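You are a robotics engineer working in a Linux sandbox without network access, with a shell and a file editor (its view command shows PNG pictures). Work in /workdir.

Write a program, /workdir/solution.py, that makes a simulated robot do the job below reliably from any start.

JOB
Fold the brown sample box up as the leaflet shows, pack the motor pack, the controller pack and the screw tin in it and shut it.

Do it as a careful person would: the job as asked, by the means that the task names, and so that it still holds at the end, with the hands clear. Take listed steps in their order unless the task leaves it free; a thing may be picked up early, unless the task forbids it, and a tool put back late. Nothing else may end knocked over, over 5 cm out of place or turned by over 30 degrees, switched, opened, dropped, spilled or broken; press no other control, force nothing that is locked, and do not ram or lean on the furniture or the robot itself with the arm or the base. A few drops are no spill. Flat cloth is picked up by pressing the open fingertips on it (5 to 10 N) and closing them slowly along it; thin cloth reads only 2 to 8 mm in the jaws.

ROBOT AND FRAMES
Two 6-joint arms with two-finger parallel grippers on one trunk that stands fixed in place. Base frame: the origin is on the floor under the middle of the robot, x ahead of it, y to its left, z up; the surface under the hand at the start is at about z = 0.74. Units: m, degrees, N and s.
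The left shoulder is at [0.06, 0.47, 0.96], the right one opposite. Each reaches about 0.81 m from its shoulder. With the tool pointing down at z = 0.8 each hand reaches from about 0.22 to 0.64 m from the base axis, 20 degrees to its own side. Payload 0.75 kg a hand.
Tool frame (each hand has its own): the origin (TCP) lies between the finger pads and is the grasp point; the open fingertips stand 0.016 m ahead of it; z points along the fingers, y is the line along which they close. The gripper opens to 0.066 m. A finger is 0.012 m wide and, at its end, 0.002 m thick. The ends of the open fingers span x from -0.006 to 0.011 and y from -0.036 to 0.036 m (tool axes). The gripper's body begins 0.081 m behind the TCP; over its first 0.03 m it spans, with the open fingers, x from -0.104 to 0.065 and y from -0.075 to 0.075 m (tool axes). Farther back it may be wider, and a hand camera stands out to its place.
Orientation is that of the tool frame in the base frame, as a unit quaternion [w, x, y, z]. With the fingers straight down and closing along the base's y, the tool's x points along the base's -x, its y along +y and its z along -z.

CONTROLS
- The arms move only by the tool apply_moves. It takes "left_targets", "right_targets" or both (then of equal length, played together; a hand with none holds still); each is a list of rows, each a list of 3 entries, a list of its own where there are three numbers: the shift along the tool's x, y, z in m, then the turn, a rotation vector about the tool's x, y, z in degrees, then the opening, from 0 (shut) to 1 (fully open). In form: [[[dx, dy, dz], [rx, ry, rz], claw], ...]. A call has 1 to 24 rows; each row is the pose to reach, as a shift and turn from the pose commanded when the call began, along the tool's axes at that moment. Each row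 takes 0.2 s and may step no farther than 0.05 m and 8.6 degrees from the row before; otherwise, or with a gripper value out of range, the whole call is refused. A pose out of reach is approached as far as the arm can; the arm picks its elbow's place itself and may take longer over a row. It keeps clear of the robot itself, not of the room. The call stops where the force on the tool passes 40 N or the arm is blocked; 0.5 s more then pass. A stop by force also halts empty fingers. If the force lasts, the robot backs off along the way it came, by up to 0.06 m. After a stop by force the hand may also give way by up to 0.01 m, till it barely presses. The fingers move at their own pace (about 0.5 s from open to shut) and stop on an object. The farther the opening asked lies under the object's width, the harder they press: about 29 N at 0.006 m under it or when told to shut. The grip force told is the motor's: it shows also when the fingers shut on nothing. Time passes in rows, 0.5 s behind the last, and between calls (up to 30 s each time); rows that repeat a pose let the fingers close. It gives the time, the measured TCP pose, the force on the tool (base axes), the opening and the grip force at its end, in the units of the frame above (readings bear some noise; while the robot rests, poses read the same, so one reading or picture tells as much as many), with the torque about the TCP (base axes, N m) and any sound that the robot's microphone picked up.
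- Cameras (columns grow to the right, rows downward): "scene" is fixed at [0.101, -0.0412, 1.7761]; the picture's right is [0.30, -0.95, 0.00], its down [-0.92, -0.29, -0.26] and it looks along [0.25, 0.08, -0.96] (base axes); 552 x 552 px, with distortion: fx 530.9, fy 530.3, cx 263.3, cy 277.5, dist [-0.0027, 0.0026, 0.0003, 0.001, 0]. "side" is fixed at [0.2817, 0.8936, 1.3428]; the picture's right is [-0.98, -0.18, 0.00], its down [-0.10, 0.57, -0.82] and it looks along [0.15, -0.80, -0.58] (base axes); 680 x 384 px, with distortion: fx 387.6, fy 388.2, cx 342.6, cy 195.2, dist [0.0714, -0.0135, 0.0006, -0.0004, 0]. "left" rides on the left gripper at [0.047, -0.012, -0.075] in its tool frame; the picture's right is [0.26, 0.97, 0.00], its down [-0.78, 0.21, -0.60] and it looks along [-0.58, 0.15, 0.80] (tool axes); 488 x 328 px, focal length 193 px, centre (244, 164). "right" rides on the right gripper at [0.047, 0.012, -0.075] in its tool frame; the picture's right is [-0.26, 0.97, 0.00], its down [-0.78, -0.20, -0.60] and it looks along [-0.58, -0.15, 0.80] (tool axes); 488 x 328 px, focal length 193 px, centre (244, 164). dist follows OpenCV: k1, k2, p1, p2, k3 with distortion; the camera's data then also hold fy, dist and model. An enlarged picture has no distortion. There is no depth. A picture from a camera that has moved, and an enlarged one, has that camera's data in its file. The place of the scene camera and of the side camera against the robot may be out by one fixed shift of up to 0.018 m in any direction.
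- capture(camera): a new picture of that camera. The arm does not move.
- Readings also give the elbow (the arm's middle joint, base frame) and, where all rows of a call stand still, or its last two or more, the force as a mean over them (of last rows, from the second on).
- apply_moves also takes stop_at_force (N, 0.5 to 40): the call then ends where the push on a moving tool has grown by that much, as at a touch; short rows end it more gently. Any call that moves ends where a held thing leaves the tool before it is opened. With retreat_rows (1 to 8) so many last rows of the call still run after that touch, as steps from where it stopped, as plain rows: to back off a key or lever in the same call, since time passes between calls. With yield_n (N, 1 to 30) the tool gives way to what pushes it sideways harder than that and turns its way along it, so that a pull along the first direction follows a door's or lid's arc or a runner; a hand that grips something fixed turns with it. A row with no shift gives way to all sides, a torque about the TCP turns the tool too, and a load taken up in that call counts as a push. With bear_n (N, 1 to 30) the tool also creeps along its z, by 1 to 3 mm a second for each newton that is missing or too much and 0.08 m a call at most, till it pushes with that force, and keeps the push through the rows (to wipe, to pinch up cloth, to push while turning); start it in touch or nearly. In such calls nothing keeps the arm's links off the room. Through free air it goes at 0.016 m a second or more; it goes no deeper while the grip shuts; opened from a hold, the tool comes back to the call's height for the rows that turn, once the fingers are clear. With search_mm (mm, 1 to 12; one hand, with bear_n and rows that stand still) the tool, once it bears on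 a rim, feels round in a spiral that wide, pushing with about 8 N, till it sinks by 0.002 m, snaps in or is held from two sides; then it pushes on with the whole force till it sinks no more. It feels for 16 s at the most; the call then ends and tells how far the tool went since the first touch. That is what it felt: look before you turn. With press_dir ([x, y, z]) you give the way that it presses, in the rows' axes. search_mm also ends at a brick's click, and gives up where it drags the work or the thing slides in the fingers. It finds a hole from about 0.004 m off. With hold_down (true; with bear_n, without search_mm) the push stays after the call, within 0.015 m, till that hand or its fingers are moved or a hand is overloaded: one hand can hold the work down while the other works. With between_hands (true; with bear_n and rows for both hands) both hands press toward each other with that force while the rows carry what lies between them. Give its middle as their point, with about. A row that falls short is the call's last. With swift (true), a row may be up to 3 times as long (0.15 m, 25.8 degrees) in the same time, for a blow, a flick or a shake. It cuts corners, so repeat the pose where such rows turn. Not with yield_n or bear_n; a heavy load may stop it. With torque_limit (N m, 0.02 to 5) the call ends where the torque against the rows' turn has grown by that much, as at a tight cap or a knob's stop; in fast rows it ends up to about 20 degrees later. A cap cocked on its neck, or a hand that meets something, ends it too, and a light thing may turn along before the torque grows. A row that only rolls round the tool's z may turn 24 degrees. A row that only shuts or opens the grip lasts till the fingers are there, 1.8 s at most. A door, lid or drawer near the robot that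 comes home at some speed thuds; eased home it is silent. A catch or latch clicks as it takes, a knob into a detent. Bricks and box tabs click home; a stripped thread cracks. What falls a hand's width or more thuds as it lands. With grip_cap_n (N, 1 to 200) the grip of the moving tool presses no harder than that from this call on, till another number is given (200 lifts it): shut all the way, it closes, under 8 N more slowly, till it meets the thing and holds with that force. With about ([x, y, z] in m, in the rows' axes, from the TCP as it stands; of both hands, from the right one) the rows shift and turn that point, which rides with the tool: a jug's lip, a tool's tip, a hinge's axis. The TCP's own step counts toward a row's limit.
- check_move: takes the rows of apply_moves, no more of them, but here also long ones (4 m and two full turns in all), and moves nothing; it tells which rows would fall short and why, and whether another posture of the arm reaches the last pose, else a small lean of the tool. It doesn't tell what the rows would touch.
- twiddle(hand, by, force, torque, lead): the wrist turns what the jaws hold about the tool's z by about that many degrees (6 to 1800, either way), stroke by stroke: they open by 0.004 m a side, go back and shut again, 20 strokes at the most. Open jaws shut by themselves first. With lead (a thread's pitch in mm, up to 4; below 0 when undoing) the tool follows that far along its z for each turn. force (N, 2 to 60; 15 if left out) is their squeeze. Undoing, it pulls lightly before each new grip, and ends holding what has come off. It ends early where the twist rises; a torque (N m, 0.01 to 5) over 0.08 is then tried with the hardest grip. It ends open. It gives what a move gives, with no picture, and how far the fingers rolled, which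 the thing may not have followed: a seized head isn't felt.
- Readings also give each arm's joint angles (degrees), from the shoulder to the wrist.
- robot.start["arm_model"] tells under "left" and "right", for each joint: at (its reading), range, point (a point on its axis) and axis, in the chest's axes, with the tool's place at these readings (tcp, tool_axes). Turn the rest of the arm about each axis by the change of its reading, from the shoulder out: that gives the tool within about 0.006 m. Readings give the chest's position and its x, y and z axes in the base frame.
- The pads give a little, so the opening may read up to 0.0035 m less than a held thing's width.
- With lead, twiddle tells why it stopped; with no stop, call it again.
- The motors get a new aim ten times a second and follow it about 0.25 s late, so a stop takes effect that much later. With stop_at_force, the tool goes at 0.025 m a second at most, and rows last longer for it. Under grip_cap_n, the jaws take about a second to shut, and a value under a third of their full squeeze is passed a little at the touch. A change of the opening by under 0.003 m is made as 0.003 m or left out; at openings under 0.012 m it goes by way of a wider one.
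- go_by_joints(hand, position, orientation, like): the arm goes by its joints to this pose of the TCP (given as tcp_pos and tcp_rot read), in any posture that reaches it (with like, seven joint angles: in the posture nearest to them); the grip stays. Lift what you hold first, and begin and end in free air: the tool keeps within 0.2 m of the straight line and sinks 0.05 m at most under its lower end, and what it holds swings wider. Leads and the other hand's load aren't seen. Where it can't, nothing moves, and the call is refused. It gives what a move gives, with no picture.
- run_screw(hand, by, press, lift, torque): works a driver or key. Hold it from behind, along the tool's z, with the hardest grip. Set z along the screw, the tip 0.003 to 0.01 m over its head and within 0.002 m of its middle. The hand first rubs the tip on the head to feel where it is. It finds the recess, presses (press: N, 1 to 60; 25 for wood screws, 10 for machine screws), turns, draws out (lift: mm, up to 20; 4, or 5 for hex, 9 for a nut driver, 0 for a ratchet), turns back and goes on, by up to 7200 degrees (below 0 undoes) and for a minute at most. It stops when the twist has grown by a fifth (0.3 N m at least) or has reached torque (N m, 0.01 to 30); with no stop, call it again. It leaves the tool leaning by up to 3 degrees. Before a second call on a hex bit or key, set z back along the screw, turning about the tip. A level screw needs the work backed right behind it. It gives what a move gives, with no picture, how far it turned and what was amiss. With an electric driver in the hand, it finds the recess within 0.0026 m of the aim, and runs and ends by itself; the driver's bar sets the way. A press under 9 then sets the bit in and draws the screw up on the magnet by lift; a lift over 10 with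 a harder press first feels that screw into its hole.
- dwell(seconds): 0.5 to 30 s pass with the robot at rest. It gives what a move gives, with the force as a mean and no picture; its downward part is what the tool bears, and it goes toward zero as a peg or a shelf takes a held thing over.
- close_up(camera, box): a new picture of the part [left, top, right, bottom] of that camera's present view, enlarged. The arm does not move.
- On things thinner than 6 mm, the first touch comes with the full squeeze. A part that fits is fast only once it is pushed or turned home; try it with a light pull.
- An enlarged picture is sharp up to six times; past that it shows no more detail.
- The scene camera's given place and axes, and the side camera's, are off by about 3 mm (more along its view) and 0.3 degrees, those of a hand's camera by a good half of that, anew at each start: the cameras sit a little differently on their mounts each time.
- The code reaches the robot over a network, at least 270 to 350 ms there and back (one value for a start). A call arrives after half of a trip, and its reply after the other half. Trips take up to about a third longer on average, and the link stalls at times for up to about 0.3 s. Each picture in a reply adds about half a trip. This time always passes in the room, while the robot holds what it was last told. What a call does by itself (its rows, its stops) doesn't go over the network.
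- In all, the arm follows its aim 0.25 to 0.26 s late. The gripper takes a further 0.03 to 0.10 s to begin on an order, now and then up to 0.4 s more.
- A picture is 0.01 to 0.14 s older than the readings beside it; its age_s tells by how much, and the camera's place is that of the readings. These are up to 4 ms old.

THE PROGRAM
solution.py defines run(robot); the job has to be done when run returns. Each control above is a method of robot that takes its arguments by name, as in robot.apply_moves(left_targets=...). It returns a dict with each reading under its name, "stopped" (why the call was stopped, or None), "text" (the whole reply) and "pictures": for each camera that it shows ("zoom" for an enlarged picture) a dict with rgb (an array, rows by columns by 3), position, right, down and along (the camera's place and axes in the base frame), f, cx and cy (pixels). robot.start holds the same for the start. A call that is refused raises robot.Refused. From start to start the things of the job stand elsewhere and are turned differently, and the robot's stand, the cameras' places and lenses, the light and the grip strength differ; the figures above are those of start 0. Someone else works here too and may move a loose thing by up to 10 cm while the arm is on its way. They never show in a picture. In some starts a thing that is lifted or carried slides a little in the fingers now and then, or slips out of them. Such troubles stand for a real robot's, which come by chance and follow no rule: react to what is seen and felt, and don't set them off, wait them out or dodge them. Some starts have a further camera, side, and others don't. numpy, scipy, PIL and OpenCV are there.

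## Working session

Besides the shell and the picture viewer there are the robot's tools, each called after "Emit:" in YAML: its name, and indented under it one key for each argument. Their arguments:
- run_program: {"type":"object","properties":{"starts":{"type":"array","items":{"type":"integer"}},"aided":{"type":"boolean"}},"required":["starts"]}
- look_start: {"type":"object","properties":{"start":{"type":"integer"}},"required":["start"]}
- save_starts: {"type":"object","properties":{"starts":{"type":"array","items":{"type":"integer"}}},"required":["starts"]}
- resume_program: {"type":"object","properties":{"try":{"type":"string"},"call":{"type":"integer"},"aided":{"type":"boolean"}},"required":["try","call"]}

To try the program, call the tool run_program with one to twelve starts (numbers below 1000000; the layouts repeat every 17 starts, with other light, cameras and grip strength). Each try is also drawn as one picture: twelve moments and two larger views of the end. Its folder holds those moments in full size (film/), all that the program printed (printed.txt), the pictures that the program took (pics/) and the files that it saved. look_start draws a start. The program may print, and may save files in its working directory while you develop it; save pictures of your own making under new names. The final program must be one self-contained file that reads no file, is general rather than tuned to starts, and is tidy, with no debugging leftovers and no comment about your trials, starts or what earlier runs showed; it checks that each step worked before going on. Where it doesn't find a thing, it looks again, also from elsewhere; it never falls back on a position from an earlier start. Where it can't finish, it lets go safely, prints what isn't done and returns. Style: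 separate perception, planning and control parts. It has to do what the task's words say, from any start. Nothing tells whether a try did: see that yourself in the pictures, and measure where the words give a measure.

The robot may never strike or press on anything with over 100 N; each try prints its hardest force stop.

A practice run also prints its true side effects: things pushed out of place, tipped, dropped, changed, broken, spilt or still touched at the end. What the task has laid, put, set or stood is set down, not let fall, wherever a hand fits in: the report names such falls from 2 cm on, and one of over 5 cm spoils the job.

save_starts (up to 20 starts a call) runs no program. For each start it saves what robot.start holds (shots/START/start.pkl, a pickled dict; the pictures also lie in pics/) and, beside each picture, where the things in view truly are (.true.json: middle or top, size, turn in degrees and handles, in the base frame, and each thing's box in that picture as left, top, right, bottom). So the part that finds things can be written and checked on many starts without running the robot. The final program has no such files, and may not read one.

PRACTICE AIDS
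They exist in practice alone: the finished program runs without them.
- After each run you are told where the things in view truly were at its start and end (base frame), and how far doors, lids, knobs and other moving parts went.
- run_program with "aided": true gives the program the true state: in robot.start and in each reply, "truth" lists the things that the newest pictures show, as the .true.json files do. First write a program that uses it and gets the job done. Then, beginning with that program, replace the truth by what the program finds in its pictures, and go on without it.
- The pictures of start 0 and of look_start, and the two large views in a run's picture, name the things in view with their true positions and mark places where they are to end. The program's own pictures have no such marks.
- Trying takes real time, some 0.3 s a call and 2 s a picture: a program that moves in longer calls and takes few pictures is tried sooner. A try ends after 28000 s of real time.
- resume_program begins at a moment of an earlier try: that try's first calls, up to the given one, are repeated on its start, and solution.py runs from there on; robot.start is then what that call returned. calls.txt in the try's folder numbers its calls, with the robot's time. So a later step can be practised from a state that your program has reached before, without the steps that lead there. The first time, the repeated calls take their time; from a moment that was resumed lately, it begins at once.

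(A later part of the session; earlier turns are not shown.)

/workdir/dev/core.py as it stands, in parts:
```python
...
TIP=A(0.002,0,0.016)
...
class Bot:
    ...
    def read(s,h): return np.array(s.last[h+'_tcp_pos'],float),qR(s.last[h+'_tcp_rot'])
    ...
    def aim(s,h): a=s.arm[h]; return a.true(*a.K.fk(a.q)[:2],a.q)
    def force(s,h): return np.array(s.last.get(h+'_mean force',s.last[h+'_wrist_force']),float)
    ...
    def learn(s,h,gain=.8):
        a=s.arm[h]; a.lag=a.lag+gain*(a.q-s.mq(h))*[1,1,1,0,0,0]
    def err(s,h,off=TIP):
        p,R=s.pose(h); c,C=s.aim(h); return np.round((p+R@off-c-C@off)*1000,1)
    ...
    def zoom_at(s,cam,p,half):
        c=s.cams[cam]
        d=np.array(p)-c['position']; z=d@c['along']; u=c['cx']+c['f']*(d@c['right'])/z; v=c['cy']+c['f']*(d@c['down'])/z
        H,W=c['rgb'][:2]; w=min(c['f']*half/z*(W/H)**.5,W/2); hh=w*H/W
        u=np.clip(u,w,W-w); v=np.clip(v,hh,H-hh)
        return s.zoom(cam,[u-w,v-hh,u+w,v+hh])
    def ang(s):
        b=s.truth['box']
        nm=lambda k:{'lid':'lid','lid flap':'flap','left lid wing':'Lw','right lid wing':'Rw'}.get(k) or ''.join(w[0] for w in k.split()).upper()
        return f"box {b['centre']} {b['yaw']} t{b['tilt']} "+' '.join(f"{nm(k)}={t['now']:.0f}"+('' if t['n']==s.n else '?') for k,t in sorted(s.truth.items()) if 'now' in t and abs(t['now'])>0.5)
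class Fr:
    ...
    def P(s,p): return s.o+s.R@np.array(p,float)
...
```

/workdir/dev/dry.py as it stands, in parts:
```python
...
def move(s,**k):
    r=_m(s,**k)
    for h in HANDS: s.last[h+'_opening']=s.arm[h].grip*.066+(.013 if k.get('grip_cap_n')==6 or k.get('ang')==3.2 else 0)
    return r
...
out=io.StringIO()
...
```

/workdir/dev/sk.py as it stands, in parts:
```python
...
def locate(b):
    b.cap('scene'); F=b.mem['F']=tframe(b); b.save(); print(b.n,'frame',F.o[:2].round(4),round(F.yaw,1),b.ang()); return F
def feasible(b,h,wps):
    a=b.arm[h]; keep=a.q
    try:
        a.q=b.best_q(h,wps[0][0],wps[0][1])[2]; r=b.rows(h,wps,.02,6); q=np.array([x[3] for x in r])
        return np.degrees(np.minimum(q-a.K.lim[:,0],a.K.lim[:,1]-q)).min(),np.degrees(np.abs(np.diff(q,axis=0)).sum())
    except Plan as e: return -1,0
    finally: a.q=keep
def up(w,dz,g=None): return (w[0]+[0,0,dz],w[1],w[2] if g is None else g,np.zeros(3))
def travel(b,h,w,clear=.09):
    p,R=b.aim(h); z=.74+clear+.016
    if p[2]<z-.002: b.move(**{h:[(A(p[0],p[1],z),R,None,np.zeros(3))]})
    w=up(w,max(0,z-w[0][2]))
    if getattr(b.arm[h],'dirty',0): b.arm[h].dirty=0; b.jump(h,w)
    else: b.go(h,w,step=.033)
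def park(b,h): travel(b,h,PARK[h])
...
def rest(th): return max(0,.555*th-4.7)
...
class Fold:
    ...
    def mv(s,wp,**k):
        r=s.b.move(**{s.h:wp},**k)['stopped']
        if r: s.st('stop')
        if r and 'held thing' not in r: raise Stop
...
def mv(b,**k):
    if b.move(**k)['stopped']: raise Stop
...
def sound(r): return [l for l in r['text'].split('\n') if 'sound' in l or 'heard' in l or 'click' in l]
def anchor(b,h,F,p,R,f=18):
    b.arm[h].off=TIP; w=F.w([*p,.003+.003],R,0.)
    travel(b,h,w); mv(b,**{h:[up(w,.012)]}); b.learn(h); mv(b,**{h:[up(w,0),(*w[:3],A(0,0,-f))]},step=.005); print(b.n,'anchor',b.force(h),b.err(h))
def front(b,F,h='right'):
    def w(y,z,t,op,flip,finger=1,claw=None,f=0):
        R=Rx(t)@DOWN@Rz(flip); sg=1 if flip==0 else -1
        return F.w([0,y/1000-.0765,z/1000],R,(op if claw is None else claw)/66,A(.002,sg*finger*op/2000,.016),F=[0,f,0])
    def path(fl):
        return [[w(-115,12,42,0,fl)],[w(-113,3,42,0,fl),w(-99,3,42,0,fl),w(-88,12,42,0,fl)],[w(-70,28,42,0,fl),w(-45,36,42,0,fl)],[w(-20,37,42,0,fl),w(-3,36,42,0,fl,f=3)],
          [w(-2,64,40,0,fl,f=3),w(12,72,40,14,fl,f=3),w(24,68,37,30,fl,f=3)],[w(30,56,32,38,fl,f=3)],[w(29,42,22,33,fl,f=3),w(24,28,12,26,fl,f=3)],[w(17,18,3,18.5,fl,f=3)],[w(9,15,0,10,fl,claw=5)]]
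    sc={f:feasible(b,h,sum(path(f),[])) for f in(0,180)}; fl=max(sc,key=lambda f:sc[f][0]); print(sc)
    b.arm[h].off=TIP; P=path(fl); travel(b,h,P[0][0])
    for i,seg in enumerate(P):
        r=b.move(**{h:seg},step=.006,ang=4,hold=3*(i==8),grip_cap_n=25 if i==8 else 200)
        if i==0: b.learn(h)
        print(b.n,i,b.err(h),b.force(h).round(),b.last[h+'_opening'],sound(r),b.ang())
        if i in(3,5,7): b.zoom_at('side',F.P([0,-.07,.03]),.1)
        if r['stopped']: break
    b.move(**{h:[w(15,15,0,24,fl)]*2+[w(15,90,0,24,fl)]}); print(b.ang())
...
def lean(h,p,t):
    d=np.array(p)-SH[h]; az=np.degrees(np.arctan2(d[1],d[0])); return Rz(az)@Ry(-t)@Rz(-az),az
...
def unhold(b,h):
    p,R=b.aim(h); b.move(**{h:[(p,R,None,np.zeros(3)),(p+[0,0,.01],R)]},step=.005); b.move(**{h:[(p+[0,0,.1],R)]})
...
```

View /workdir/v/m.png

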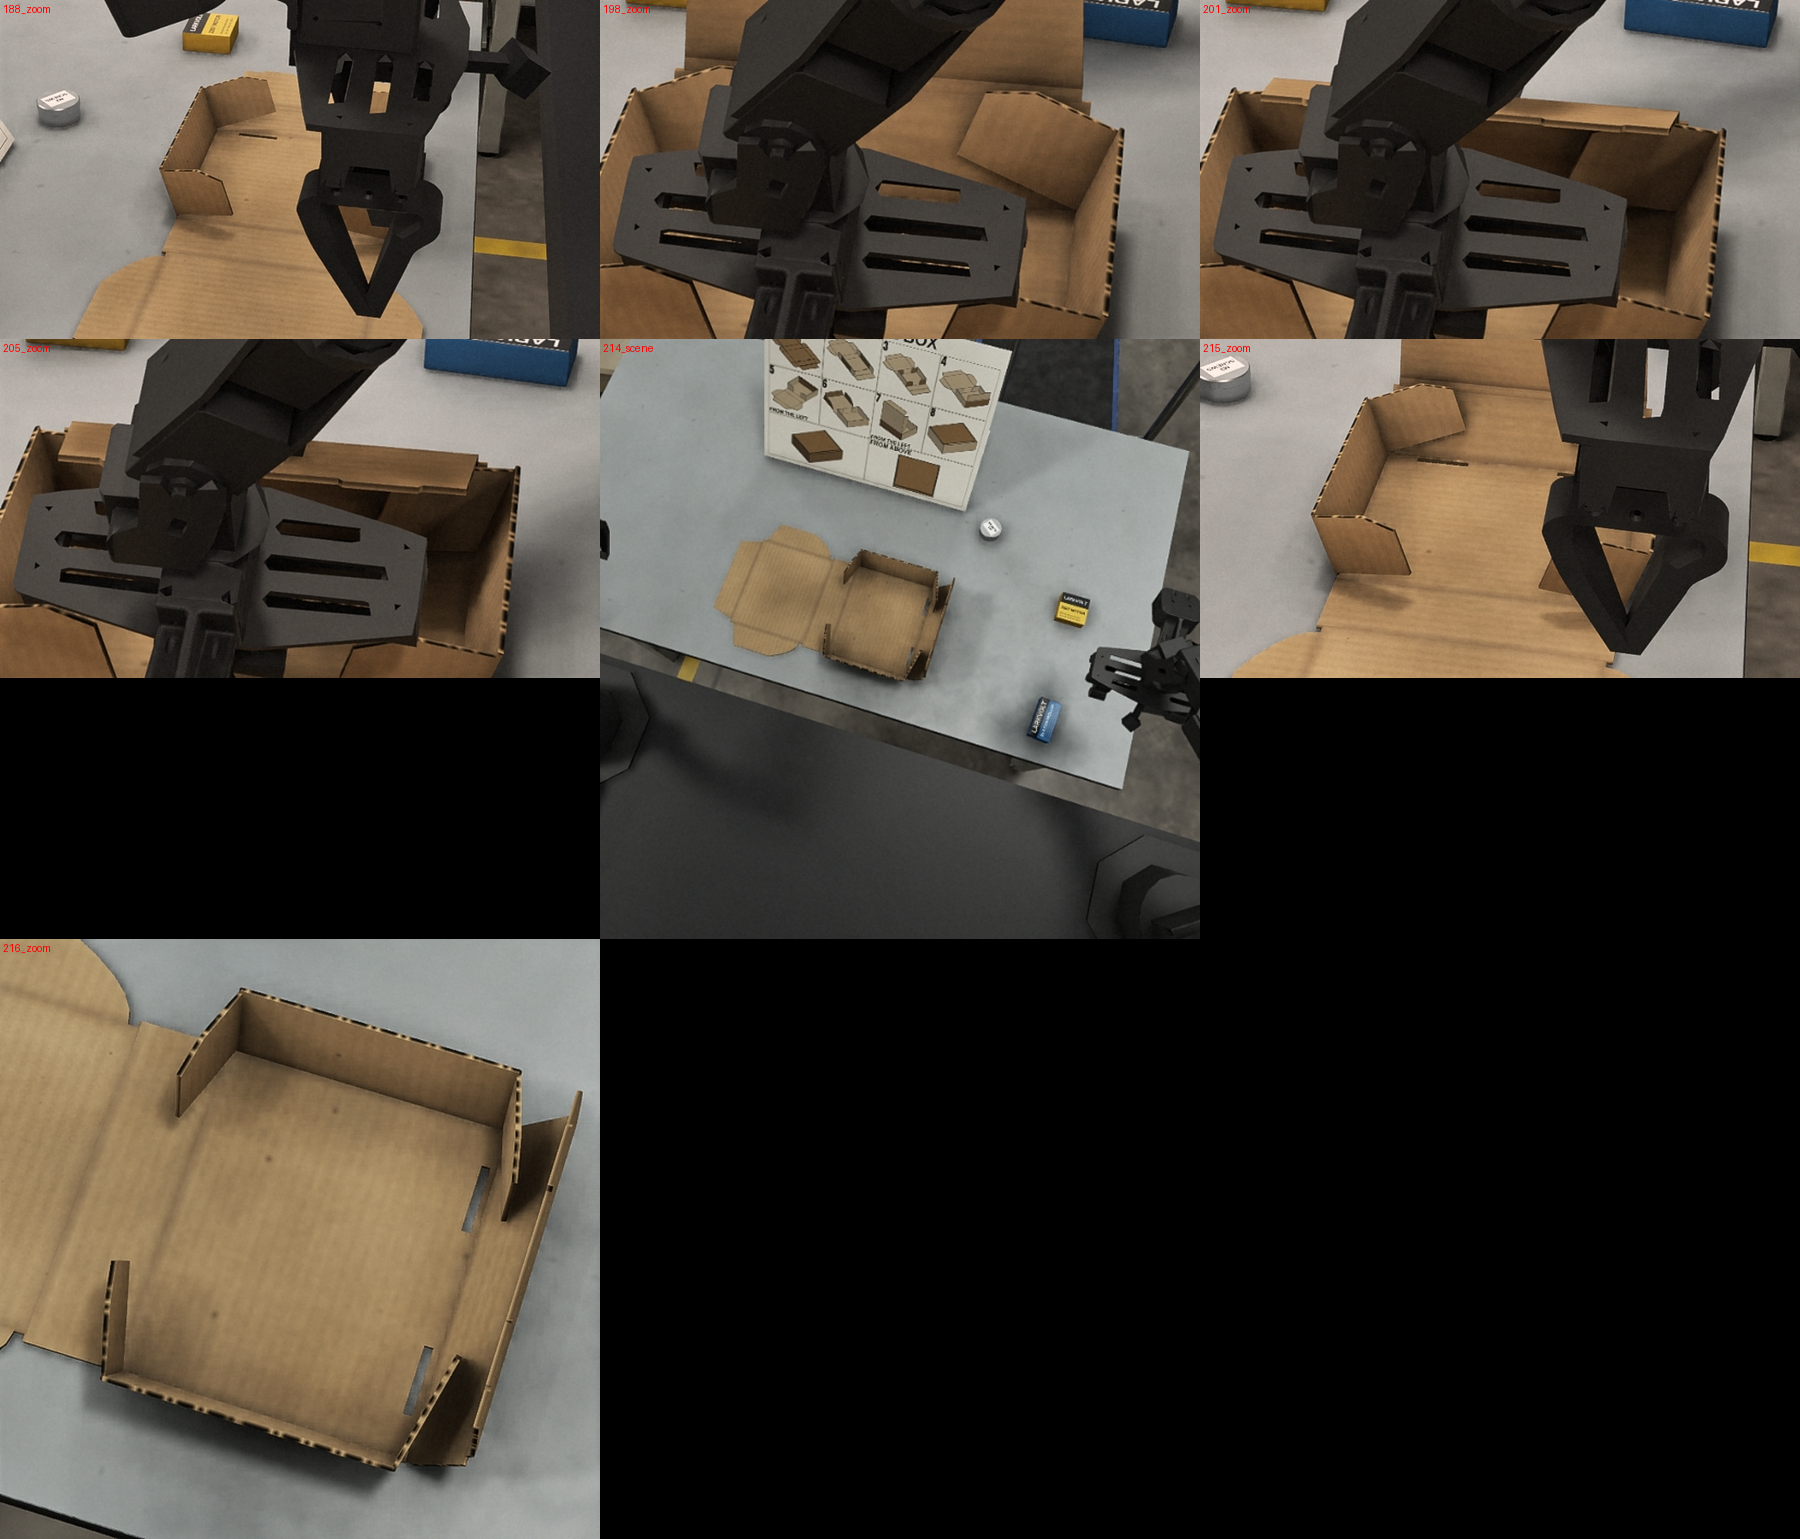

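```bash
cd /workdir; python3 - <<'EOF'
s=open('dev/sk.py').read()
i=s.index("def front(b,F"); j=s.index("SH={")
s=s[:i]+'''def chain(fw,top,r=36):
    u=lambda a:A(-cd(a),sd(a)); out=lambda a:A(-sd(a),-cd(a))*1.5
    B=A(0,1.5)+49.5*u(fw)+7*u(fw+top/2)+r*u(fw+top)+out(fw+top)
    return B,lambda s:A(0,1.5)+s*u(fw)+out(fw)
def front(b,F,h='right',T=45):
    def w(y,z,t,op,flip,claw=None):
        R=Rx(t)@DOWN@Rz(flip); sg=1 if flip==0 else -1
        return F.w([0,y/1000-.0765,z/1000],R,(op if claw is None else claw)/66,A(.002,sg*op/2000,.016),F=[0,0,0])
    def pinch(fw,top,s,fl,claw=None):
        B,wall=chain(fw,top); d=B-wall(s); return w(*B,np.degrees(np.arctan2(d[1],d[0])),np.hypot(*d),fl,claw)
    def path(fl):
        return [[w(-115,14,T,14,fl)][:0]+[w(-115,14,T,0,fl)],[w(-113,2.5,T,0,fl),w(-99,2.5,T,0,fl),w(-94,20,T,0,fl)],[w(-85,36,T,0,fl),w(-64,60,T,0,fl),w(-38,80,T,0,fl)],
          [w(*chain(55,60)[0]-[2,0],T,24,fl),w(*chain(60,80)[0],T,46,fl)],[pinch(68,95,33,fl)],[pinch(77,110,22,fl)],[pinch(82,130,18,fl)],[pinch(84,150,18,fl)],[pinch(87,165,17,fl)],[pinch(90,180,14,fl,claw=4)]]
    sc={f:feasible(b,h,sum(path(f),[])) for f in(0,180)}; fl=max(sc,key=lambda f:sc[f][0]); print(sc)
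    b.arm[h].off=TIP; P=path(fl); travel(b,h,P[0][0])
    for i,seg in enumerate(P):
        last=i==len(P)-1
        r=b.move(**{h:seg},step=.006,ang=4,hold=3*last,grip_cap_n=25 if last else 200)
        if i==0: b.learn(h)
        e=b.err(h); print(b.n,i,e,b.force(h).round(),b.last[h+'_opening'],sound(r),b.ang())
        if r['stopped'] or np.abs(e).max()>12: break
    p,R=b.aim(h); b.move(**{h:[(p,R,.4)]*3+[(p+[0,-.005,.09],R,.4)]}); print(b.ang())
'''+s[j:]
open('dev/sk.py','w').write(s)
EOF
cat > solution.py <<'EOF'
import sys; sys.path.insert(0,'/workdir/dev')
from sk import *
def run(robot):
    b=Bot(robot,('035_start0',151)); F=b.mem['F']
    front(b,F); unhold(b,'left'); park(b,'left'); park(b,'right'); F=locate(b)
    b.zoom_at('scene',F.P([0,0,.03]),.15)
EOF
python3 dev/dry.py 0
```

```text
dry ok
```

Emit:
resume_program:
  try: "035_start0"
  call: 151
  aided: true

```text
start 0: the program ran to its end; ended at 406 s after 15 calls; force stops 0; side effects: none; picture: runs/036_start0/film.png
truly, at the start (base frame, m): brown sample box middle [0.382, 0.159, 0.741], turned 25.0 degrees; motor pack middle [0.466, -0.169, 0.751], turned -46.0 degrees; brown sample box inside top [0.381, 0.16, 0.743], turned 25.0 degrees; controller pack middle [0.306, -0.26, 0.75], turned -6.0 degrees; screw tin middle [0.634, -0.077, 0.75], turned 50.0 degrees; brown sample box left front ear middle [0.32, 0.017, 0.741], turned to -0.0 degrees (shut 90.0, open 0.0); brown sample box left side middle [0.276, 0.11, 0.741], turned to 0.0 degrees (shut 90.0, open 0.0); brown sample box front wall middle [0.424, 0.067, 0.741], turned to -0.0 degrees (shut 90.0, open 0.0); brown sample box wall top middle [0.436, 0.041, 0.741], turned to -0.0 degrees (shut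 90.0, open 0.0); brown sample box inner wall middle [0.448, 0.016, 0.741], turned to -0.0 degrees (shut 90.0, open 0.0); brown sample box left back ear middle [0.234, 0.201, 0.741], turned to 0.0 degrees (shut 90.0, open 0.0); brown sample box back wall middle [0.339, 0.25, 0.741], turned to -0.0 degrees (shut 90.0, open 0.0); brown sample box right front ear middle [0.53, 0.114, 0.741], turned to -0.0 degrees (shut 90.0, open 0.0); brown sample box right side middle [0.487, 0.207, 0.741], turned to 0.0 degrees (shut 90.0, open 0.0); brown sample box right back ear middle [0.445, 0.299, 0.741], turned to 0.0 degrees (shut 90.0, open 0.0); brown sample box left lid wing middle [0.202, 0.296, 0.741], turned to 0.0 degrees (shut 90.0, open 0.0)
truly, at the end (base frame, m): brown sample box middle [0.389, 0.0, 0.742], turned -2.0 degrees; motor pack middle [0.52, -0.263, 0.751], turned -90.0 degrees; brown sample box inside top [0.389, 0.002, 0.743], turned -2.0 degrees; controller pack middle [0.306, -0.26, 0.75], turned -6.0 degrees; screw tin middle [0.634, -0.077, 0.75], turned 50.0 degrees; brown sample box inner wall middle [0.386, -0.102, 0.814], turned to 15.0 degrees (shut 90.0, open 0.0); brown sample box wall top middle [0.386, -0.103, 0.787], turned to 20.8 degrees (shut 90.0, open 0.0); brown sample box left front ear middle [0.31, -0.072, 0.777], turned to 86.5 degrees (shut 90.0, open 0.0); brown sample box front wall middle [0.386, -0.089, 0.763], turned to 58.3 degrees (shut 90.0, open 0.0); brown sample box right front ear middle [0.463, -0.077, 0.777], turned to 86.0 degrees (shut 90.0, open 0.0); brown sample box lid flap middle [0.399, 0.289, 0.742], turned to 0.0 degrees (shut 90.0, open 0.0); brown sample box left side middle [0.286, 0.004, 0.763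], turned to 62.4 degrees (shut 90.0, open 0.0); brown sample box left lid wing middle [0.29, 0.204, 0.742], turned to 0.1 degrees (shut 90.0, open 0.0); brown sample box lid middle [0.396, 0.198, 0.741], turned to 0.0 degrees (shut 90.0, open 0.0); brown sample box right side middle [0.492, -0.003, 0.763], turned to 62.4 degrees (shut 90.0, open 0.0); brown sample box right lid wing middle [0.501, 0.197, 0.742], turned to 0.1 degrees (shut 90.0, open 0.0)
truly, parts that move: brown sample box left front ear turns from 90 (shut) to 0 (open) degrees: -0 at the start, -0 to 154.1 on the way, 86.5 at the end; brown sample box left side turns from 90 (shut) to 0 (open) degrees: 0 at the start, 0 to 72.4 on the way, 62.4 at the end; brown sample box front wall turns from 90 (shut) to 0 (open) degrees: -0 at the start, -0 to 108.9 on the way, 58.3 at the end; brown sample box wall top turns from 90 (shut) to 0 (open) degrees: -0 at the start, -0 to 43.9 on the way, 20.8 at the end; brown sample box inner wall turns from 90 (shut) to 0 (open) degrees: -0 at the start, -0 to 29.4 on the way, 15 at the end; brown sample box left back ear turns from 90 (shut) to 0 (open) degrees: 0 at the start, 0 to 76.7 on the way, 76.7 at the end; brown sample box back wall turns from 90 (shut) to 0 (open) degrees: -0 at the start, -0.2 to -0 on the way, -0 at the end; brown sample box right front ear turns from 90 (shut) to 0 (open) degrees: -0 at the start, -0 to 154.1 on the way, 86 at the end
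{0: (np.float64(22.412714109621092), np.float64(388.2852071067033)), 180: (-1, 0)}
153 0 [ 1.2 -1.8 -2. ] [-2.  0.  2.] 0.0 [] box [0.389, 0.001, 0.741] -2.0 t0 IW=12 LBE=77 LFE=77 LS=72 RBE=76 RFE=75 RS=73
154 1 [ 0.4 -3.6 -2.5] [ 4.  1. -3.] 0.0 [] box [0.389, 0.001, 0.741] -2.0 t0 FW=4 IW=14 LBE=77 LFE=77 LS=72 RBE=76 RFE=75 RS=73 WT=2
155 2 [ 3.2 -5.8 -1.4] [-0. -2. -3.] 0.0 [] box [0.389, 0.001, 0.741] -2.0 t0 FW=45 IW=27 LBE=77 LFE=77 LS=72 RBE=76 RFE=75 RS=73 WT=10
156 3 [ 2.9 -5.  -2. ] [-2. -5.  2.] 0.0455 [] box [0.389, 0.001, 0.741] -2.0 t0 FW=82 IW=21 LBE=77 LFE=86 LS=71 RBE=76 RFE=86 RS=70 WT=6
157 4 [ 3.5 -2.3  2.5] [-4. -5.  6.] 0.0459 [] box [0.389, 0.001, 0.741] -2.0 t0 FW=96 IW=21 LBE=77 LFE=110 LS=71 RBE=76 RFE=109 RS=70 WT=8
158 5 [3.6 1.  8. ] [-4. -6. 10.] 0.0462 [] box [0.389, 0.001, 0.741] -2.0 t0 FW=106 IW=29 LBE=77 LFE=146 LS=67 RBE=76 RFE=148 RS=68 WT=18
159 6 [ 3.8  6.5 13.5] [-4. -5. 12.] 0.0392 [] box [0.389, 0.001, 0.741] -2.0 t0 FW=109 IW=29 LBE=77 LFE=154 LS=64 RBE=76 RFE=154 RS=64 WT=44
box [0.389, 0.001, 0.741] -2.0 t0 FW=59 IW=15 LBE=77 LFE=87 LS=62 RBE=76 RFE=86 RS=62 WT=21
165 frame [0.3889 0.0001] -2.0 box [0.389, 0.0, 0.742] -2.0 t0 FW=58 IW=15 LBE=77? LFE=86 LS=62 RBE=76? RFE=86 RS=62 WT=21
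```

```bash
cd /workdir; cat > solution.py <<'EOF'
import sys; sys.path.insert(0,'/workdir/dev')
from sk import *
def run(robot):
    b=Bot(robot,('034_start0',98)); F=b.mem['F']
    anchor(b,'left',F,(0,.06),Rx(-32)@Rz(90)@DOWN); h='right'
    for sx in(1,-1):
        R=F.R.T@lean(h,F.P([sx*.09,-.03,0]),10)[0]@F.R@DOWN
        def w(th,f=0,r=.038,n=.007): return F.w([sx*(.0915+r*cd(th)+n*sd(th)),-.03,.0015+r*sd(th)-.0015*cd(th)],R,0.,F=[0,0,-f])
        travel(b,h,w(65)); mv(b,right=[up(w(65),.02)]); b.learn(h); mv(b,right=[w(t) for t in range(65,136,7)]); print(b.n,b.err(h),b.force(h),b.ang())
        for th,f in((150,5),(160,12),(170,20),(175,28)):
            mv(b,right=[w(th,f)],step=.004); print(b.n,th,f,b.err(h),b.force(h),sound(b.last),b.ang())
        b.zoom_at('side',F.P([sx*.07,0,.01]),.1)
        mv(b,right=[w(t) for t in range(160,64,-8)]); print(b.n,b.ang())
    unhold(b,'left'); park(b,'left'); park(b,'right'); F=locate(b)
EOF
python3 dev/dry.py 0
```

```text
dry ok
```

Emit:
resume_program:
  try: "034_start0"
  call: 98
  aided: true

```text
start 0: the program crashed; ended at 247 s after 10 calls; force stops 1, the hardest at 43 N; side effects: sample box is still touched; sample box right side is still touched; picture: runs/037_start0/film.png
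truly, at the start (base frame, m): brown sample box middle [0.382, 0.159, 0.741], turned 25.0 degrees; motor pack middle [0.466, -0.169, 0.751], turned -46.0 degrees; brown sample box inside top [0.381, 0.16, 0.743], turned 25.0 degrees; controller pack middle [0.306, -0.26, 0.75], turned -6.0 degrees; screw tin middle [0.634, -0.077, 0.75], turned 50.0 degrees; brown sample box left front ear middle [0.32, 0.017, 0.741], turned to -0.0 degrees (shut 90.0, open 0.0); brown sample box left side middle [0.276, 0.11, 0.741], turned to 0.0 degrees (shut 90.0, open 0.0); brown sample box front wall middle [0.424, 0.067, 0.741], turned to -0.0 degrees (shut 90.0, open 0.0); brown sample box wall top middle [0.436, 0.041, 0.741], turned to -0.0 degrees (shut 90.0, open 0.0); brown sample box inner wall middle [0.448, 0.016, 0.741], turned to -0.0 degrees (shut 90.0, open 0.0); brown sample box left back ear middle [0.234, 0.201, 0.741], turned to 0.0 degrees (shut 90.0, open 0.0); brown sample box back wall middle [0.339, 0.25, 0.741], turned to -0.0 degrees (shut 90.0, open 0.0); brown sample box right front ear middle [0.53, 0.114, 0.741], turned to -0.0 degrees (shut 90.0, open 0.0); brown sample box right side middle [0.487, 0.207, 0.741], turned to 0.0 degrees (shut 90.0, open 0.0); brown sample box right back ear middle [0.445, 0.299, 0.741], turned to 0.0 degrees (shut 90.0, open 0.0); brown sample box left lid wing middle [0.202, 0.296, 0.741], turned to 0.0 degrees (shut 90.0, open 0.0)
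truly, at the end (base frame, m): brown sample box middle [0.389, 0.0, 0.741], turned -2.0 degrees; motor pack middle [0.52, -0.263, 0.751], turned -90.0 degrees; brown sample box inside top [0.389, 0.002, 0.743], turned -2.0 degrees; controller pack middle [0.306, -0.26, 0.75], turned -6.0 degrees; screw tin middle [0.634, -0.077, 0.75], turned 50.0 degrees; brown sample box back wall middle [0.393, 0.101, 0.742], turned to 0.1 degrees (shut 90.0, open 0.0); brown sample box right side middle [0.458, -0.003, 0.75], turned to 158.8 degrees (shut 90.0, open 0.0); brown sample box right front ear middle [0.465, -0.084, 0.777], turned to -73.8 degrees (shut 90.0, open 0.0); brown sample box right back ear middle [0.471, 0.078, 0.775], turned to -73.8 degrees (shut 90.0, open 0.0); brown sample box front wall middle [0.385, -0.101, 0.742], turned to 0.1 degrees (shut 90.0, open 0.0); brown sample box left back ear middle [0.294, 0.104, 0.765], turned to -2.2 degrees (shut 90.0, open 0.0); brown sample box left side middle [0.292, 0.004, 0.765], turned to 75.2 degrees (shut 90.0, open 0.0); brown sample box wall top middle [0.384, -0.129, 0.742], turned to 0.0 degrees (shut 90.0, open 0.0); brown sample box lid middle [0.397, 0.197, 0.742], turned to -0.1 degrees (shut 90.0, open 0.0); brown sample box inner wall middle [0.383, -0.156, 0.742], turned to -0.0 degrees (shut 90.0, open 0.0); brown sample box left lid wing middle [0.291, 0.204, 0.742], turned to 0.0 degrees (shut 90.0, open 0.0)
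truly, parts that move: brown sample box left front ear turns from 90 (shut) to 0 (open) degrees: -0 at the start, -2.2 to -0 on the way, -2.2 at the end; brown sample box left side turns from 90 (shut) to 0 (open) degrees: 0 at the start, 0 to 89.7 on the way, 75.2 at the end; brown sample box front wall turns from 90 (shut) to 0 (open) degrees: -0 at the start, -0 to 0.1 on the way, 0.1 at the end; brown sample box wall top turns from 90 (shut) to 0 (open) degrees: -0 at the start, -0 to -0 on the way, 0 at the end; brown sample box inner wall turns from 90 (shut) to 0 (open) degrees: -0 at the start, -0 to -0 on the way, -0 at the end; brown sample box left back ear turns from 90 (shut) to 0 (open) degrees: 0 at the start, -2.2 to 0 on the way, -2.2 at the end; brown sample box back wall turns from 90 (shut) to 0 (open) degrees: -0 at the start, -0 to 0.1 on the way, 0.1 at the end; brown sample box right front ear turns from 90 (shut) to 0 (open) degrees: -0 at the start, -78.9 to -0 on the way, -73.8 at the end
101 anchor [-2.   1.2 24.7] [-3.4 -1.4 -0.7]
104 [ 1.8  1.7 11.6] [2.5 2.4 4.8] box [0.389, 0.0, 0.741] -2.0 t0 LBE=-2 LFE=-2? LS=75 RBE=-1 RFE=-1 RS=127
105 150 5 [ 2.   1.8 12.6] [3.4 3.1 7.6] [] box [0.389, 0.0, 0.741] -2.0 t0 LBE=-2 LFE=-2? LS=75 RBE=-7 RFE=-7 RS=138
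106 160 12 [ 2.   1.9 14.1] [ 0.8  1.3 18.2] [] box [0.389, 0.0, 0.741] -2.0 t0 LBE=-2 LFE=-2? LS=75 RBE=-22 RFE=-22 RS=145
107 170 20 [-1.7  2.1  7.4] [ 2.6  2.8 33.9] [] box [0.389, 0.0, 0.741] -2.0 t0 LBE=-2 LFE=-2? LS=75 RBE=-79 RFE=-79 RS=162
STOP 108 stopped in row 2 (right hand): the force on the tool passed its limit at 43 N (the readings are from after the stop); the commanded pose is now the measured one
Traceback (most recent call last):
  File "solution.py", line 11, in run
    mv(b,right=[w(th,f)],step=.004); print(b.n,th,f,b.err(h),b.force(h),sound(b.last),b.ang())
    ~~^^^^^^^^^^^^^^^^^^^^^^^^^^^^^
  File "/workdir/dev/sk.py", line 137, in mv
    if b.move(**k)['stopped']: raise Stop
                               ^^^^^^^^^^
sk.Stop
```

```bash
cd /workdir; cat > dev/chain2d.py <<'EOF'
import numpy as np
from scipy.optimize import least_squares
sd=lambda a:np.sin(np.radians(a)); cd=lambda a:np.cos(np.radians(a))
u=lambda a:np.array([-cd(a),sd(a)]); nin=lambda a:np.array([sd(a),cd(a)])
def tq(th,rest):
    return min(th-rest,.445*th+4.7)
def geo(x,r):
    h0=np.array([0,1.5]); h1=h0+49.5*u(x[0]); h2=h1+7*u(x[0]+x[1]); p=sum(x[:3]); return [h0,h1,h2],h2+r*u(p)-1.5*nin(p),p
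cr=lambda a,b:a[1]*b[0]-a[0]*b[1]
def sim(path,k,mu,x0,r0,rest):
    x=np.array([*x0,.3,0,r0]); rest=np.array(rest,float); out=[]
    for a,b in zip(path,path[1:]):
        a,b=np.array(a,float),np.array(b,float); n=int(np.linalg.norm(b-a)/1.5)+1
        for t in np.arange(1,n+1)/n:
            P=a+(b-a)*t
            def f(y,mode):
                H,C,p=geo(y,y[5]); Fv=y[3]*nin(p)+y[4]*u(p)
                return np.r_[C-P,[cr(C-H[i],Fv)-k[i]*tq(y[i],rest[i]) for i in range(3)],(y[5]-x[5]) if mode==0 else 30*(y[4]-mode*mu*y[3])]
            y=least_squares(f,x,args=(0,)).x
            if abs(y[4])>mu*y[3]: y=least_squares(f,x,args=(np.sign(y[4]),)).x
            x=y; rest=np.maximum(rest,.555*x[:3]-4.7)
        out.append(x.copy())
    return out
if __name__=='__main__':
    np.set_printoptions(precision=1,suppress=True,linewidth=200)
    for k in([1,1,1],[1.5,1.7,1],[1.5,2.5,1],[1,2,1],[1,3,1.5]):
        for mu in(0,.15,.3,.6):
            o=sim([(-44,78.6),(-43.8,78.6),(-19,77),(-2,73.5)],k,mu,(45,10,27),37,(20,0,12))
            print(k,mu,[x[[0,1,2,5]] for x in o])
EOF
python3 dev/chain2d.py
```

```text
[1, 1, 1] 0 [array([43.8, 18.2, 22.9, 36.9]), array([58.9, 25. , 24.8, 27.1]), array([69. , 33.8, 27.7, 23.7])]
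[1, 1, 1] 0.15 [array([43.7, 18.3, 23. , 37. ]), array([53.9, 31.7, 27.8, 30.4]), array([60.4, 42.2, 33.7, 30.4])]
[1, 1, 1] 0.3 [array([43.7, 18.3, 23. , 37. ]), array([47.3, 38.3, 32. , 35.5]), array([54.6, 45.6, 38. , 35.5])]
[1, 1, 1] 0.6 [array([43.7, 18.3, 23. , 37. ]), array([45.5, 39.5, 33.5, 37. ]), array([52.9, 46.5, 39.1, 37. ])]
[1.5, 1.7, 1] 0 [array([43.2, 14.6, 28.3, 37.5]), array([51.8, 24.4, 40.5, 32.6]), array([44.9, 34.7, 61. , 45.7])]
[1.5, 1.7, 1] 0.15 [array([44. , 13.8, 27.6, 37. ]), array([47.5, 26.7, 45.1, 36.2]), array([49.7, 33.8, 57.1, 41.1])]
[1.5, 1.7, 1] 0.3 [array([44.1, 13.7, 27.6, 37. ]), array([46.5, 27.1, 46.1, 37. ]), array([54.1, 32.5, 53.4, 37. ])]
[1.5, 1.7, 1] 0.6 [array([44.1, 13.7, 27.6, 37. ]), array([46.5, 27.1, 46.1, 37. ]), array([54.1, 32.5, 53.4, 37. ])]
[1.5, 2.5, 1] 0 [array([46.6,  7.8, 28.7, 35.9]), array([64.5,  9.4, 29.8, 24.4]), array([79.3, 10.2, 29.2, 17.8])]
[1.5, 2.5, 1] 0.15 [array([45.9,  8.3, 29.9, 36.2]), array([58.3, 13.3, 40.4, 28.2]), array([64.9, 19.1, 53.4, 28.2])]
[1.5, 2.5, 1] 0.3 [array([44.5,  8.9, 32.2, 37. ]), array([48.7, 17.5, 53.5, 35.9]), array([56.4, 21.8, 62.5, 35.9])]
[1.5, 2.5, 1] 0.6 [array([44.5,  8.9, 32.2, 37. ]), array([47.4, 18. , 54.9, 37. ]), array([55.2, 22.1, 63.6, 37. ])]
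[1, 2, 1] 0 [array([49.7,  6.5, 23. , 34.4]), array([67.7,  7.1, 23.1, 23. ]), array([82.2,  7.2, 22.4, 16.6])]
[1, 2, 1] 0.15 [array([49.4,  6.8, 23.5, 34.6]), array([67.3,  7.4, 23.8, 23.1]), array([81.9,  7.5, 23.1, 16.7])]
[1, 2, 1] 0.3 [array([48.9,  7.1, 24.2, 34.7]), array([66.8,  7.9, 24.7, 23.3]), array([81.5,  8. , 24. , 16.8])]
[1, 2, 1] 0.6 [array([47.7,  8. , 26.1, 35.3]), array([63.1, 12.5, 29.6, 25.1]), array([68.3, 21.1, 44.8, 25.1])]
[1, 3, 1.5] 0 [array([52.2,  4.4, 19.3, 33.5]), array([69.9,  4.6, 19.2, 22.2]), array([84. ,  4.7, 18.6, 16.1])]
[1, 3, 1.5] 0.15 [array([52.1,  4.5, 19.6, 33.6]), array([69.7,  4.8, 19.5, 22.3]), array([83.9,  4.8, 18.9, 16.1])]
[1, 3, 1.5] 0.3 [array([51.9,  4.6, 19.9, 33.6]), array([69.5,  5. , 19.8, 22.3]), array([83.8,  5. , 19.2, 16.1])]
[1, 3, 1.5] 0.6 [array([51.4,  5. , 20.7, 33.8]), array([69. ,  5.4, 20.8, 22.5]), array([83.4,  5.5, 20.2, 16.2])]
```

```bash
cd /workdir; python3 - <<'EOF'
s=open('dev/sk.py').read()
i=s.index("def chain(fw"); j=s.index("SH={")
s=s[:i]+'''def chain(fw,top,r=36):
    u=lambda a:A(-cd(a),sd(a)); out=lambda a:A(-sd(a),-cd(a))*1.5
    B=A(0,1.5)+49.5*u(fw)+7*u(fw+top*(.25+.25*(top/180)**2))+r*u(fw+top)+out(fw+top)
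    return B,lambda s:A(0,1.5)+s*u(fw)+out(fw)
def grip_side(b,h,F,sx,Y=.03,tilt=25,f=10,cap=25):
    def w(flip,z=.016,claw=0.,dx=0,f=0): return F.w([sx*(.0915+dx),Y,z],Rx(-tilt if h=='left' else tilt)@DOWN@Rz(flip),claw/.066,F=[0,0,-f])
    sc={k:feasible(b,h,[w(k,.1),w(k)])[0] for k in(90,-90)}; k=max(sc,key=lambda k:min(sc[k],10)-3*(w(k)[1][1,0]*(1 if h=='left' else -1)>0)); print(sc,k)
    b.arm[h].off=TIP; travel(b,h,w(k,claw=.045,dx=.007)); mv(b,**{h:[w(k,.06,.045,.007)]}); b.learn(h)
    mv(b,**{h:[w(k,claw=.045,dx=.007),w(k,claw=.012,dx=.001),w(k,claw=.012)]},hold=1,grip_cap_n=200); mv(b,**{h:[w(k)]},grip_cap_n=cap)
    mv(b,**{h:[w(k,f=f)]}); print(b.n,'side held',b.last[h+'_opening'],b.err(h),b.force(h),b.ang())
def let_go(b,h,claw=.03):
    p,R=b.aim(h); b.move(**{h:[(p,R,None,np.zeros(3))]+[(p,R,claw/.066)]*3+[(p+[0,0,.08],R)]})
def front(b,F,h='right',T=45,X=-.03):
    def w(y,z,t,op,flip,claw=None):
        R=Rx(t)@DOWN@Rz(flip); sg=1 if flip==0 else -1
        return F.w([X,y/1000-.0765,z/1000],R,(op if claw is None else claw)/66,A(.002,sg*op/2000,.016),F=[0,0,0])
    def pinch(fw,top,s,fl,claw=None):
        B,wall=chain(fw,top); d=B-wall(s); return w(*B,np.degrees(np.arctan2(d[1],d[0])),np.hypot(*d),fl,claw)
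    def path(fl):
        return [[w(-115,14,T,0,fl)],[w(-113,2.5,T,0,fl),w(-99,2.5,T,0,fl),w(-94,20,T,0,fl),w(-85,36,T,0,fl),w(-64,62,T,0,fl),w(-38,82,T,0,fl)],
          [w(-12,90,T,0,fl),w(*chain(88,35,38)[0],T,0,fl)],[w(*chain(90,60,38)[0],T,30,fl)],[w(*chain(90,75,37)[0],T,50,fl),pinch(88,92,18,fl)],[pinch(88,107,18,fl),pinch(88,122,18,fl)],[pinch(88,137,18,fl)],[pinch(88,152,18,fl)],[pinch(89,166,17,fl)],[pinch(90,180,14,fl,claw=4)]]
    sc={f:feasible(b,h,sum(path(f),[])) for f in(0,180)}; fl=max(sc,key=lambda f:sc[f][0]); print(sc)
    b.arm[h].off=TIP; P=path(fl); travel(b,h,P[0][0])
    for i,seg in enumerate(P):
        last=i==len(P)-1
        r=b.move(**{h:seg},step=.006,ang=4,hold=3*last,grip_cap_n=25 if last else 200)
        if i==0: b.learn(h)
        e=b.err(h); print(b.n,i,e,b.force(h).round(),b.last[h+'_opening'],sound(r),b.ang())
        if r['stopped'] or np.abs(e).max()>12: break
    p,R=b.aim(h); b.move(**{h:[(p,R,.4)]*3+[(p+[0,-.005,.09],R,.4)]}); print(b.ang())
'''+s[j:]
open('dev/sk.py','w').write(s)
EOF
cat > solution.py <<'EOF'
import sys; sys.path.insert(0,'/workdir/dev')
from sk import *
def run(robot):
    b=Bot(robot,('034_start0',148)); F=b.mem['F']
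    grip_side(b,'left',F,-1)
    front(b,F); let_go(b,'left'); park(b,'left'); park(b,'right'); F=locate(b)
    b.zoom_at('scene',F.P([0,0,.03]),.15)
EOF
python3 dev/dry.py 0 -v | head -3
```

```text
{90: np.float64(35.28236130188957), -90: np.float64(35.41851137307076)} -90
153 side held 0.0 [-0.  0. -0.] [-0.7  0.3 -0.4] box [0.382, 0.159, 0.741] 25.0 t0 
{0: (np.float64(25.55558429891096), np.float64(435.3289179997654)), 180: (-1, 0)}
```

Emit:
resume_program:
  try: "034_start0"
  call: 148
  aided: true

```text
start 0: the program ran to its end; ended at 407 s after 18 calls; force stops 0; side effects: none; picture: runs/038_start0/film.png
truly, at the start (base frame, m): brown sample box middle [0.382, 0.159, 0.741], turned 25.0 degrees; motor pack middle [0.466, -0.169, 0.751], turned -46.0 degrees; brown sample box inside top [0.381, 0.16, 0.743], turned 25.0 degrees; controller pack middle [0.306, -0.26, 0.75], turned -6.0 degrees; screw tin middle [0.634, -0.077, 0.75], turned 50.0 degrees; brown sample box left front ear middle [0.32, 0.017, 0.741], turned to -0.0 degrees (shut 90.0, open 0.0); brown sample box left side middle [0.276, 0.11, 0.741], turned to 0.0 degrees (shut 90.0, open 0.0); brown sample box front wall middle [0.424, 0.067, 0.741], turned to -0.0 degrees (shut 90.0, open 0.0); brown sample box wall top middle [0.436, 0.041, 0.741], turned to -0.0 degrees (shut 90.0, open 0.0); brown sample box inner wall middle [0.448, 0.016, 0.741], turned to -0.0 degrees (shut 90.0, open 0.0); brown sample box left back ear middle [0.234, 0.201, 0.741], turned to 0.0 degrees (shut 90.0, open 0.0); brown sample box back wall middle [0.339, 0.25, 0.741], turned to -0.0 degrees (shut 90.0, open 0.0); brown sample box right front ear middle [0.53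, 0.114, 0.741], turned to -0.0 degrees (shut 90.0, open 0.0); brown sample box right side middle [0.487, 0.207, 0.741], turned to 0.0 degrees (shut 90.0, open 0.0); brown sample box right back ear middle [0.445, 0.299, 0.741], turned to 0.0 degrees (shut 90.0, open 0.0); brown sample box left lid wing middle [0.202, 0.296, 0.741], turned to 0.0 degrees (shut 90.0, open 0.0)
truly, at the end (base frame, m): brown sample box middle [0.39, 0.003, 0.742], turned -1.0 degrees; motor pack middle [0.52, -0.263, 0.751], turned -90.0 degrees; brown sample box inside top [0.39, 0.004, 0.743], turned -1.0 degrees; controller pack middle [0.306, -0.26, 0.75], turned -6.0 degrees; screw tin middle [0.634, -0.077, 0.75], turned 50.0 degrees; brown sample box inner wall middle [0.388, -0.101, 0.808], turned to 14.8 degrees (shut 90.0, open 0.0); brown sample box wall top middle [0.388, -0.107, 0.782], turned to 41.1 degrees (shut 90.0, open 0.0); brown sample box left front ear middle [0.319, -0.075, 0.772], turned to 77.3 degrees (shut 90.0, open 0.0); brown sample box front wall middle [0.388, -0.09, 0.76], turned to 48.3 degrees (shut 90.0, open 0.0); brown sample box right front ear middle [0.459, -0.08, 0.772], turned to 74.8 degrees (shut 90.0, open 0.0); brown sample box lid flap middle [0.397, 0.291, 0.742], turned to 0.0 degrees (shut 90.0, open 0.0); brown sample box left lid wing middle [0.289, 0.205, 0.742], turned to 0.1 degrees (shut 90.0, open 0.0); brown sample box left side middle [0.293, 0.005, 0.765], turned to 75.7 degrees (shut 90.0, open 0.0); brown sample box lid middle [0.395, 0.2, 0.742], turned to -0.0 degrees (shut 90.0, open 0.0); brown sample box right side middle [0.488, 0.0, 0.765], turned to 75.6 degrees (shut 90.0, open 0.0); brown sample box right lid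 wing middle [0.501, 0.2, 0.742], turned to 0.1 degrees (shut 90.0, open 0.0)
truly, parts that move: brown sample box left front ear turns from 90 (shut) to 0 (open) degrees: -0 at the start, -0 to 102.9 on the way, 77.3 at the end; brown sample box left side turns from 90 (shut) to 0 (open) degrees: 0 at the start, 0 to 90 on the way, 75.7 at the end; brown sample box front wall turns from 90 (shut) to 0 (open) degrees: -0 at the start, -0 to 91.1 on the way, 48.3 at the end; brown sample box wall top turns from 90 (shut) to 0 (open) degrees: -0 at the start, -0 to 75.6 on the way, 41.1 at the end; brown sample box inner wall turns from 90 (shut) to 0 (open) degrees: -0 at the start, -0 to 30.8 on the way, 14.8 at the end; brown sample box left back ear turns from 90 (shut) to 0 (open) degrees: 0 at the start, 0 to 76.7 on the way, 76.7 at the end; brown sample box back wall turns from 90 (shut) to 0 (open) degrees: -0 at the start, -0.2 to -0 on the way, 0 at the end; brown sample box right front ear turns from 90 (shut) to 0 (open) degrees: -0 at the start, -0 to 113 on the way, 74.8 at the end
{90: np.float64(35.28236130188957), -90: np.float64(35.41851137307076)} -90
153 side held 0.0019 [ 1.8  0.9 -1.9] [-1.7  0.8 14.7] box [0.389, 0.001, 0.741] -2.0 t0 IW=12? LBE=77 LFE=77 LS=90 RBE=75 RFE=74 RS=73
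{0: (np.float64(25.55558429891096), np.float64(435.3289179997654)), 180: (-1, 0)}
155 0 [ 1.6 -2.  -1.9] [-2. -1.  3.] 0.0 [] box [0.389, 0.001, 0.741] -2.0 t0 IW=12 LBE=77 LFE=77 LS=90 RBE=75 RFE=74 RS=73?
157 1 [ 4.  -4.3 -1.9] [-0. -3. -2.] 0.0 [] box [0.39, 0.003, 0.741] -1.0 t0 FW=43 IW=29 LBE=77 LFE=85 LS=89 RBE=75 RFE=74 RS=73? WT=12
158 2 [ 4.2 -3.2 -0.7] [-2. -4.  0.] 0.0 [] box [0.39, 0.003, 0.741] -1.0 t0 FW=86 IW=23 LBE=77 LFE=89 LS=89 RBE=75 RFE=88 RS=70 WT=7
159 3 [ 4.4 -0.1  7.6] [-5. -8. 11.] 0.03 [] box [0.39, 0.003, 0.741] -1.0 t0 FW=91 IW=30 LBE=77 LFE=103 LS=89 RBE=75 RFE=97 RS=71 WT=14
160 4 [ 4.2 17.3 34.6] [-2.  1. 25.] 0.0525 [] box [0.391, 0.003, 0.741] -1.0 t0 FW=88 IW=24 LBE=77 LFE=89 LS=89 RBE=75 RFE=113 RS=89 WT=76
box [0.39, 0.003, 0.741] -1.0 t0 FW=48 IW=15 LBE=77 LFE=87 LS=90 RBE=75 RFE=75 RS=89? WT=41
165 frame [0.3903 0.0026] -1.5 box [0.39, 0.003, 0.742] -1.0 t0 FW=48 IW=15 LBE=77? LFE=77 LS=76 RBE=75? RFE=75 RS=76 WT=41
```

```bash
cd /workdir; python3 - <<'EOF'
s=open('dev/sk.py').read()
s=s.replace("""[w(-12,90,T,0,fl),w(*chain(88,35,38)[0],T,0,fl)],[w(*chain(90,60,38)[0],T,30,fl)],[w(*chain(90,75,37)[0],T,50,fl),pinch(88,92,18,fl)]""",
"""[w(-12,90,T,30,fl),w(*chain(88,30,38)[0],T,60,fl)],[w(*chain(90,45,38)[0],T,60,fl),w(*chain(90,60,38)[0],T,60,fl)],[w(*chain(90,75,37)[0],T,60,fl),pinch(88,92,18,fl)]""")
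open('dev/sk.py','w').write(s)
EOF
cat > solution.py <<'EOF'
import sys; sys.path.insert(0,'/workdir/dev')
from sk import *
def run(robot):
    b=Bot(robot,('038_start0',153)); F=b.mem['F']
    front(b,F); let_go(b,'left'); park(b,'left'); park(b,'right'); F=locate(b)
    b.zoom_at('scene',F.P([0,0,.03]),.15)
EOF
python3 dev/dry.py 0
```

```text
dry ok
```

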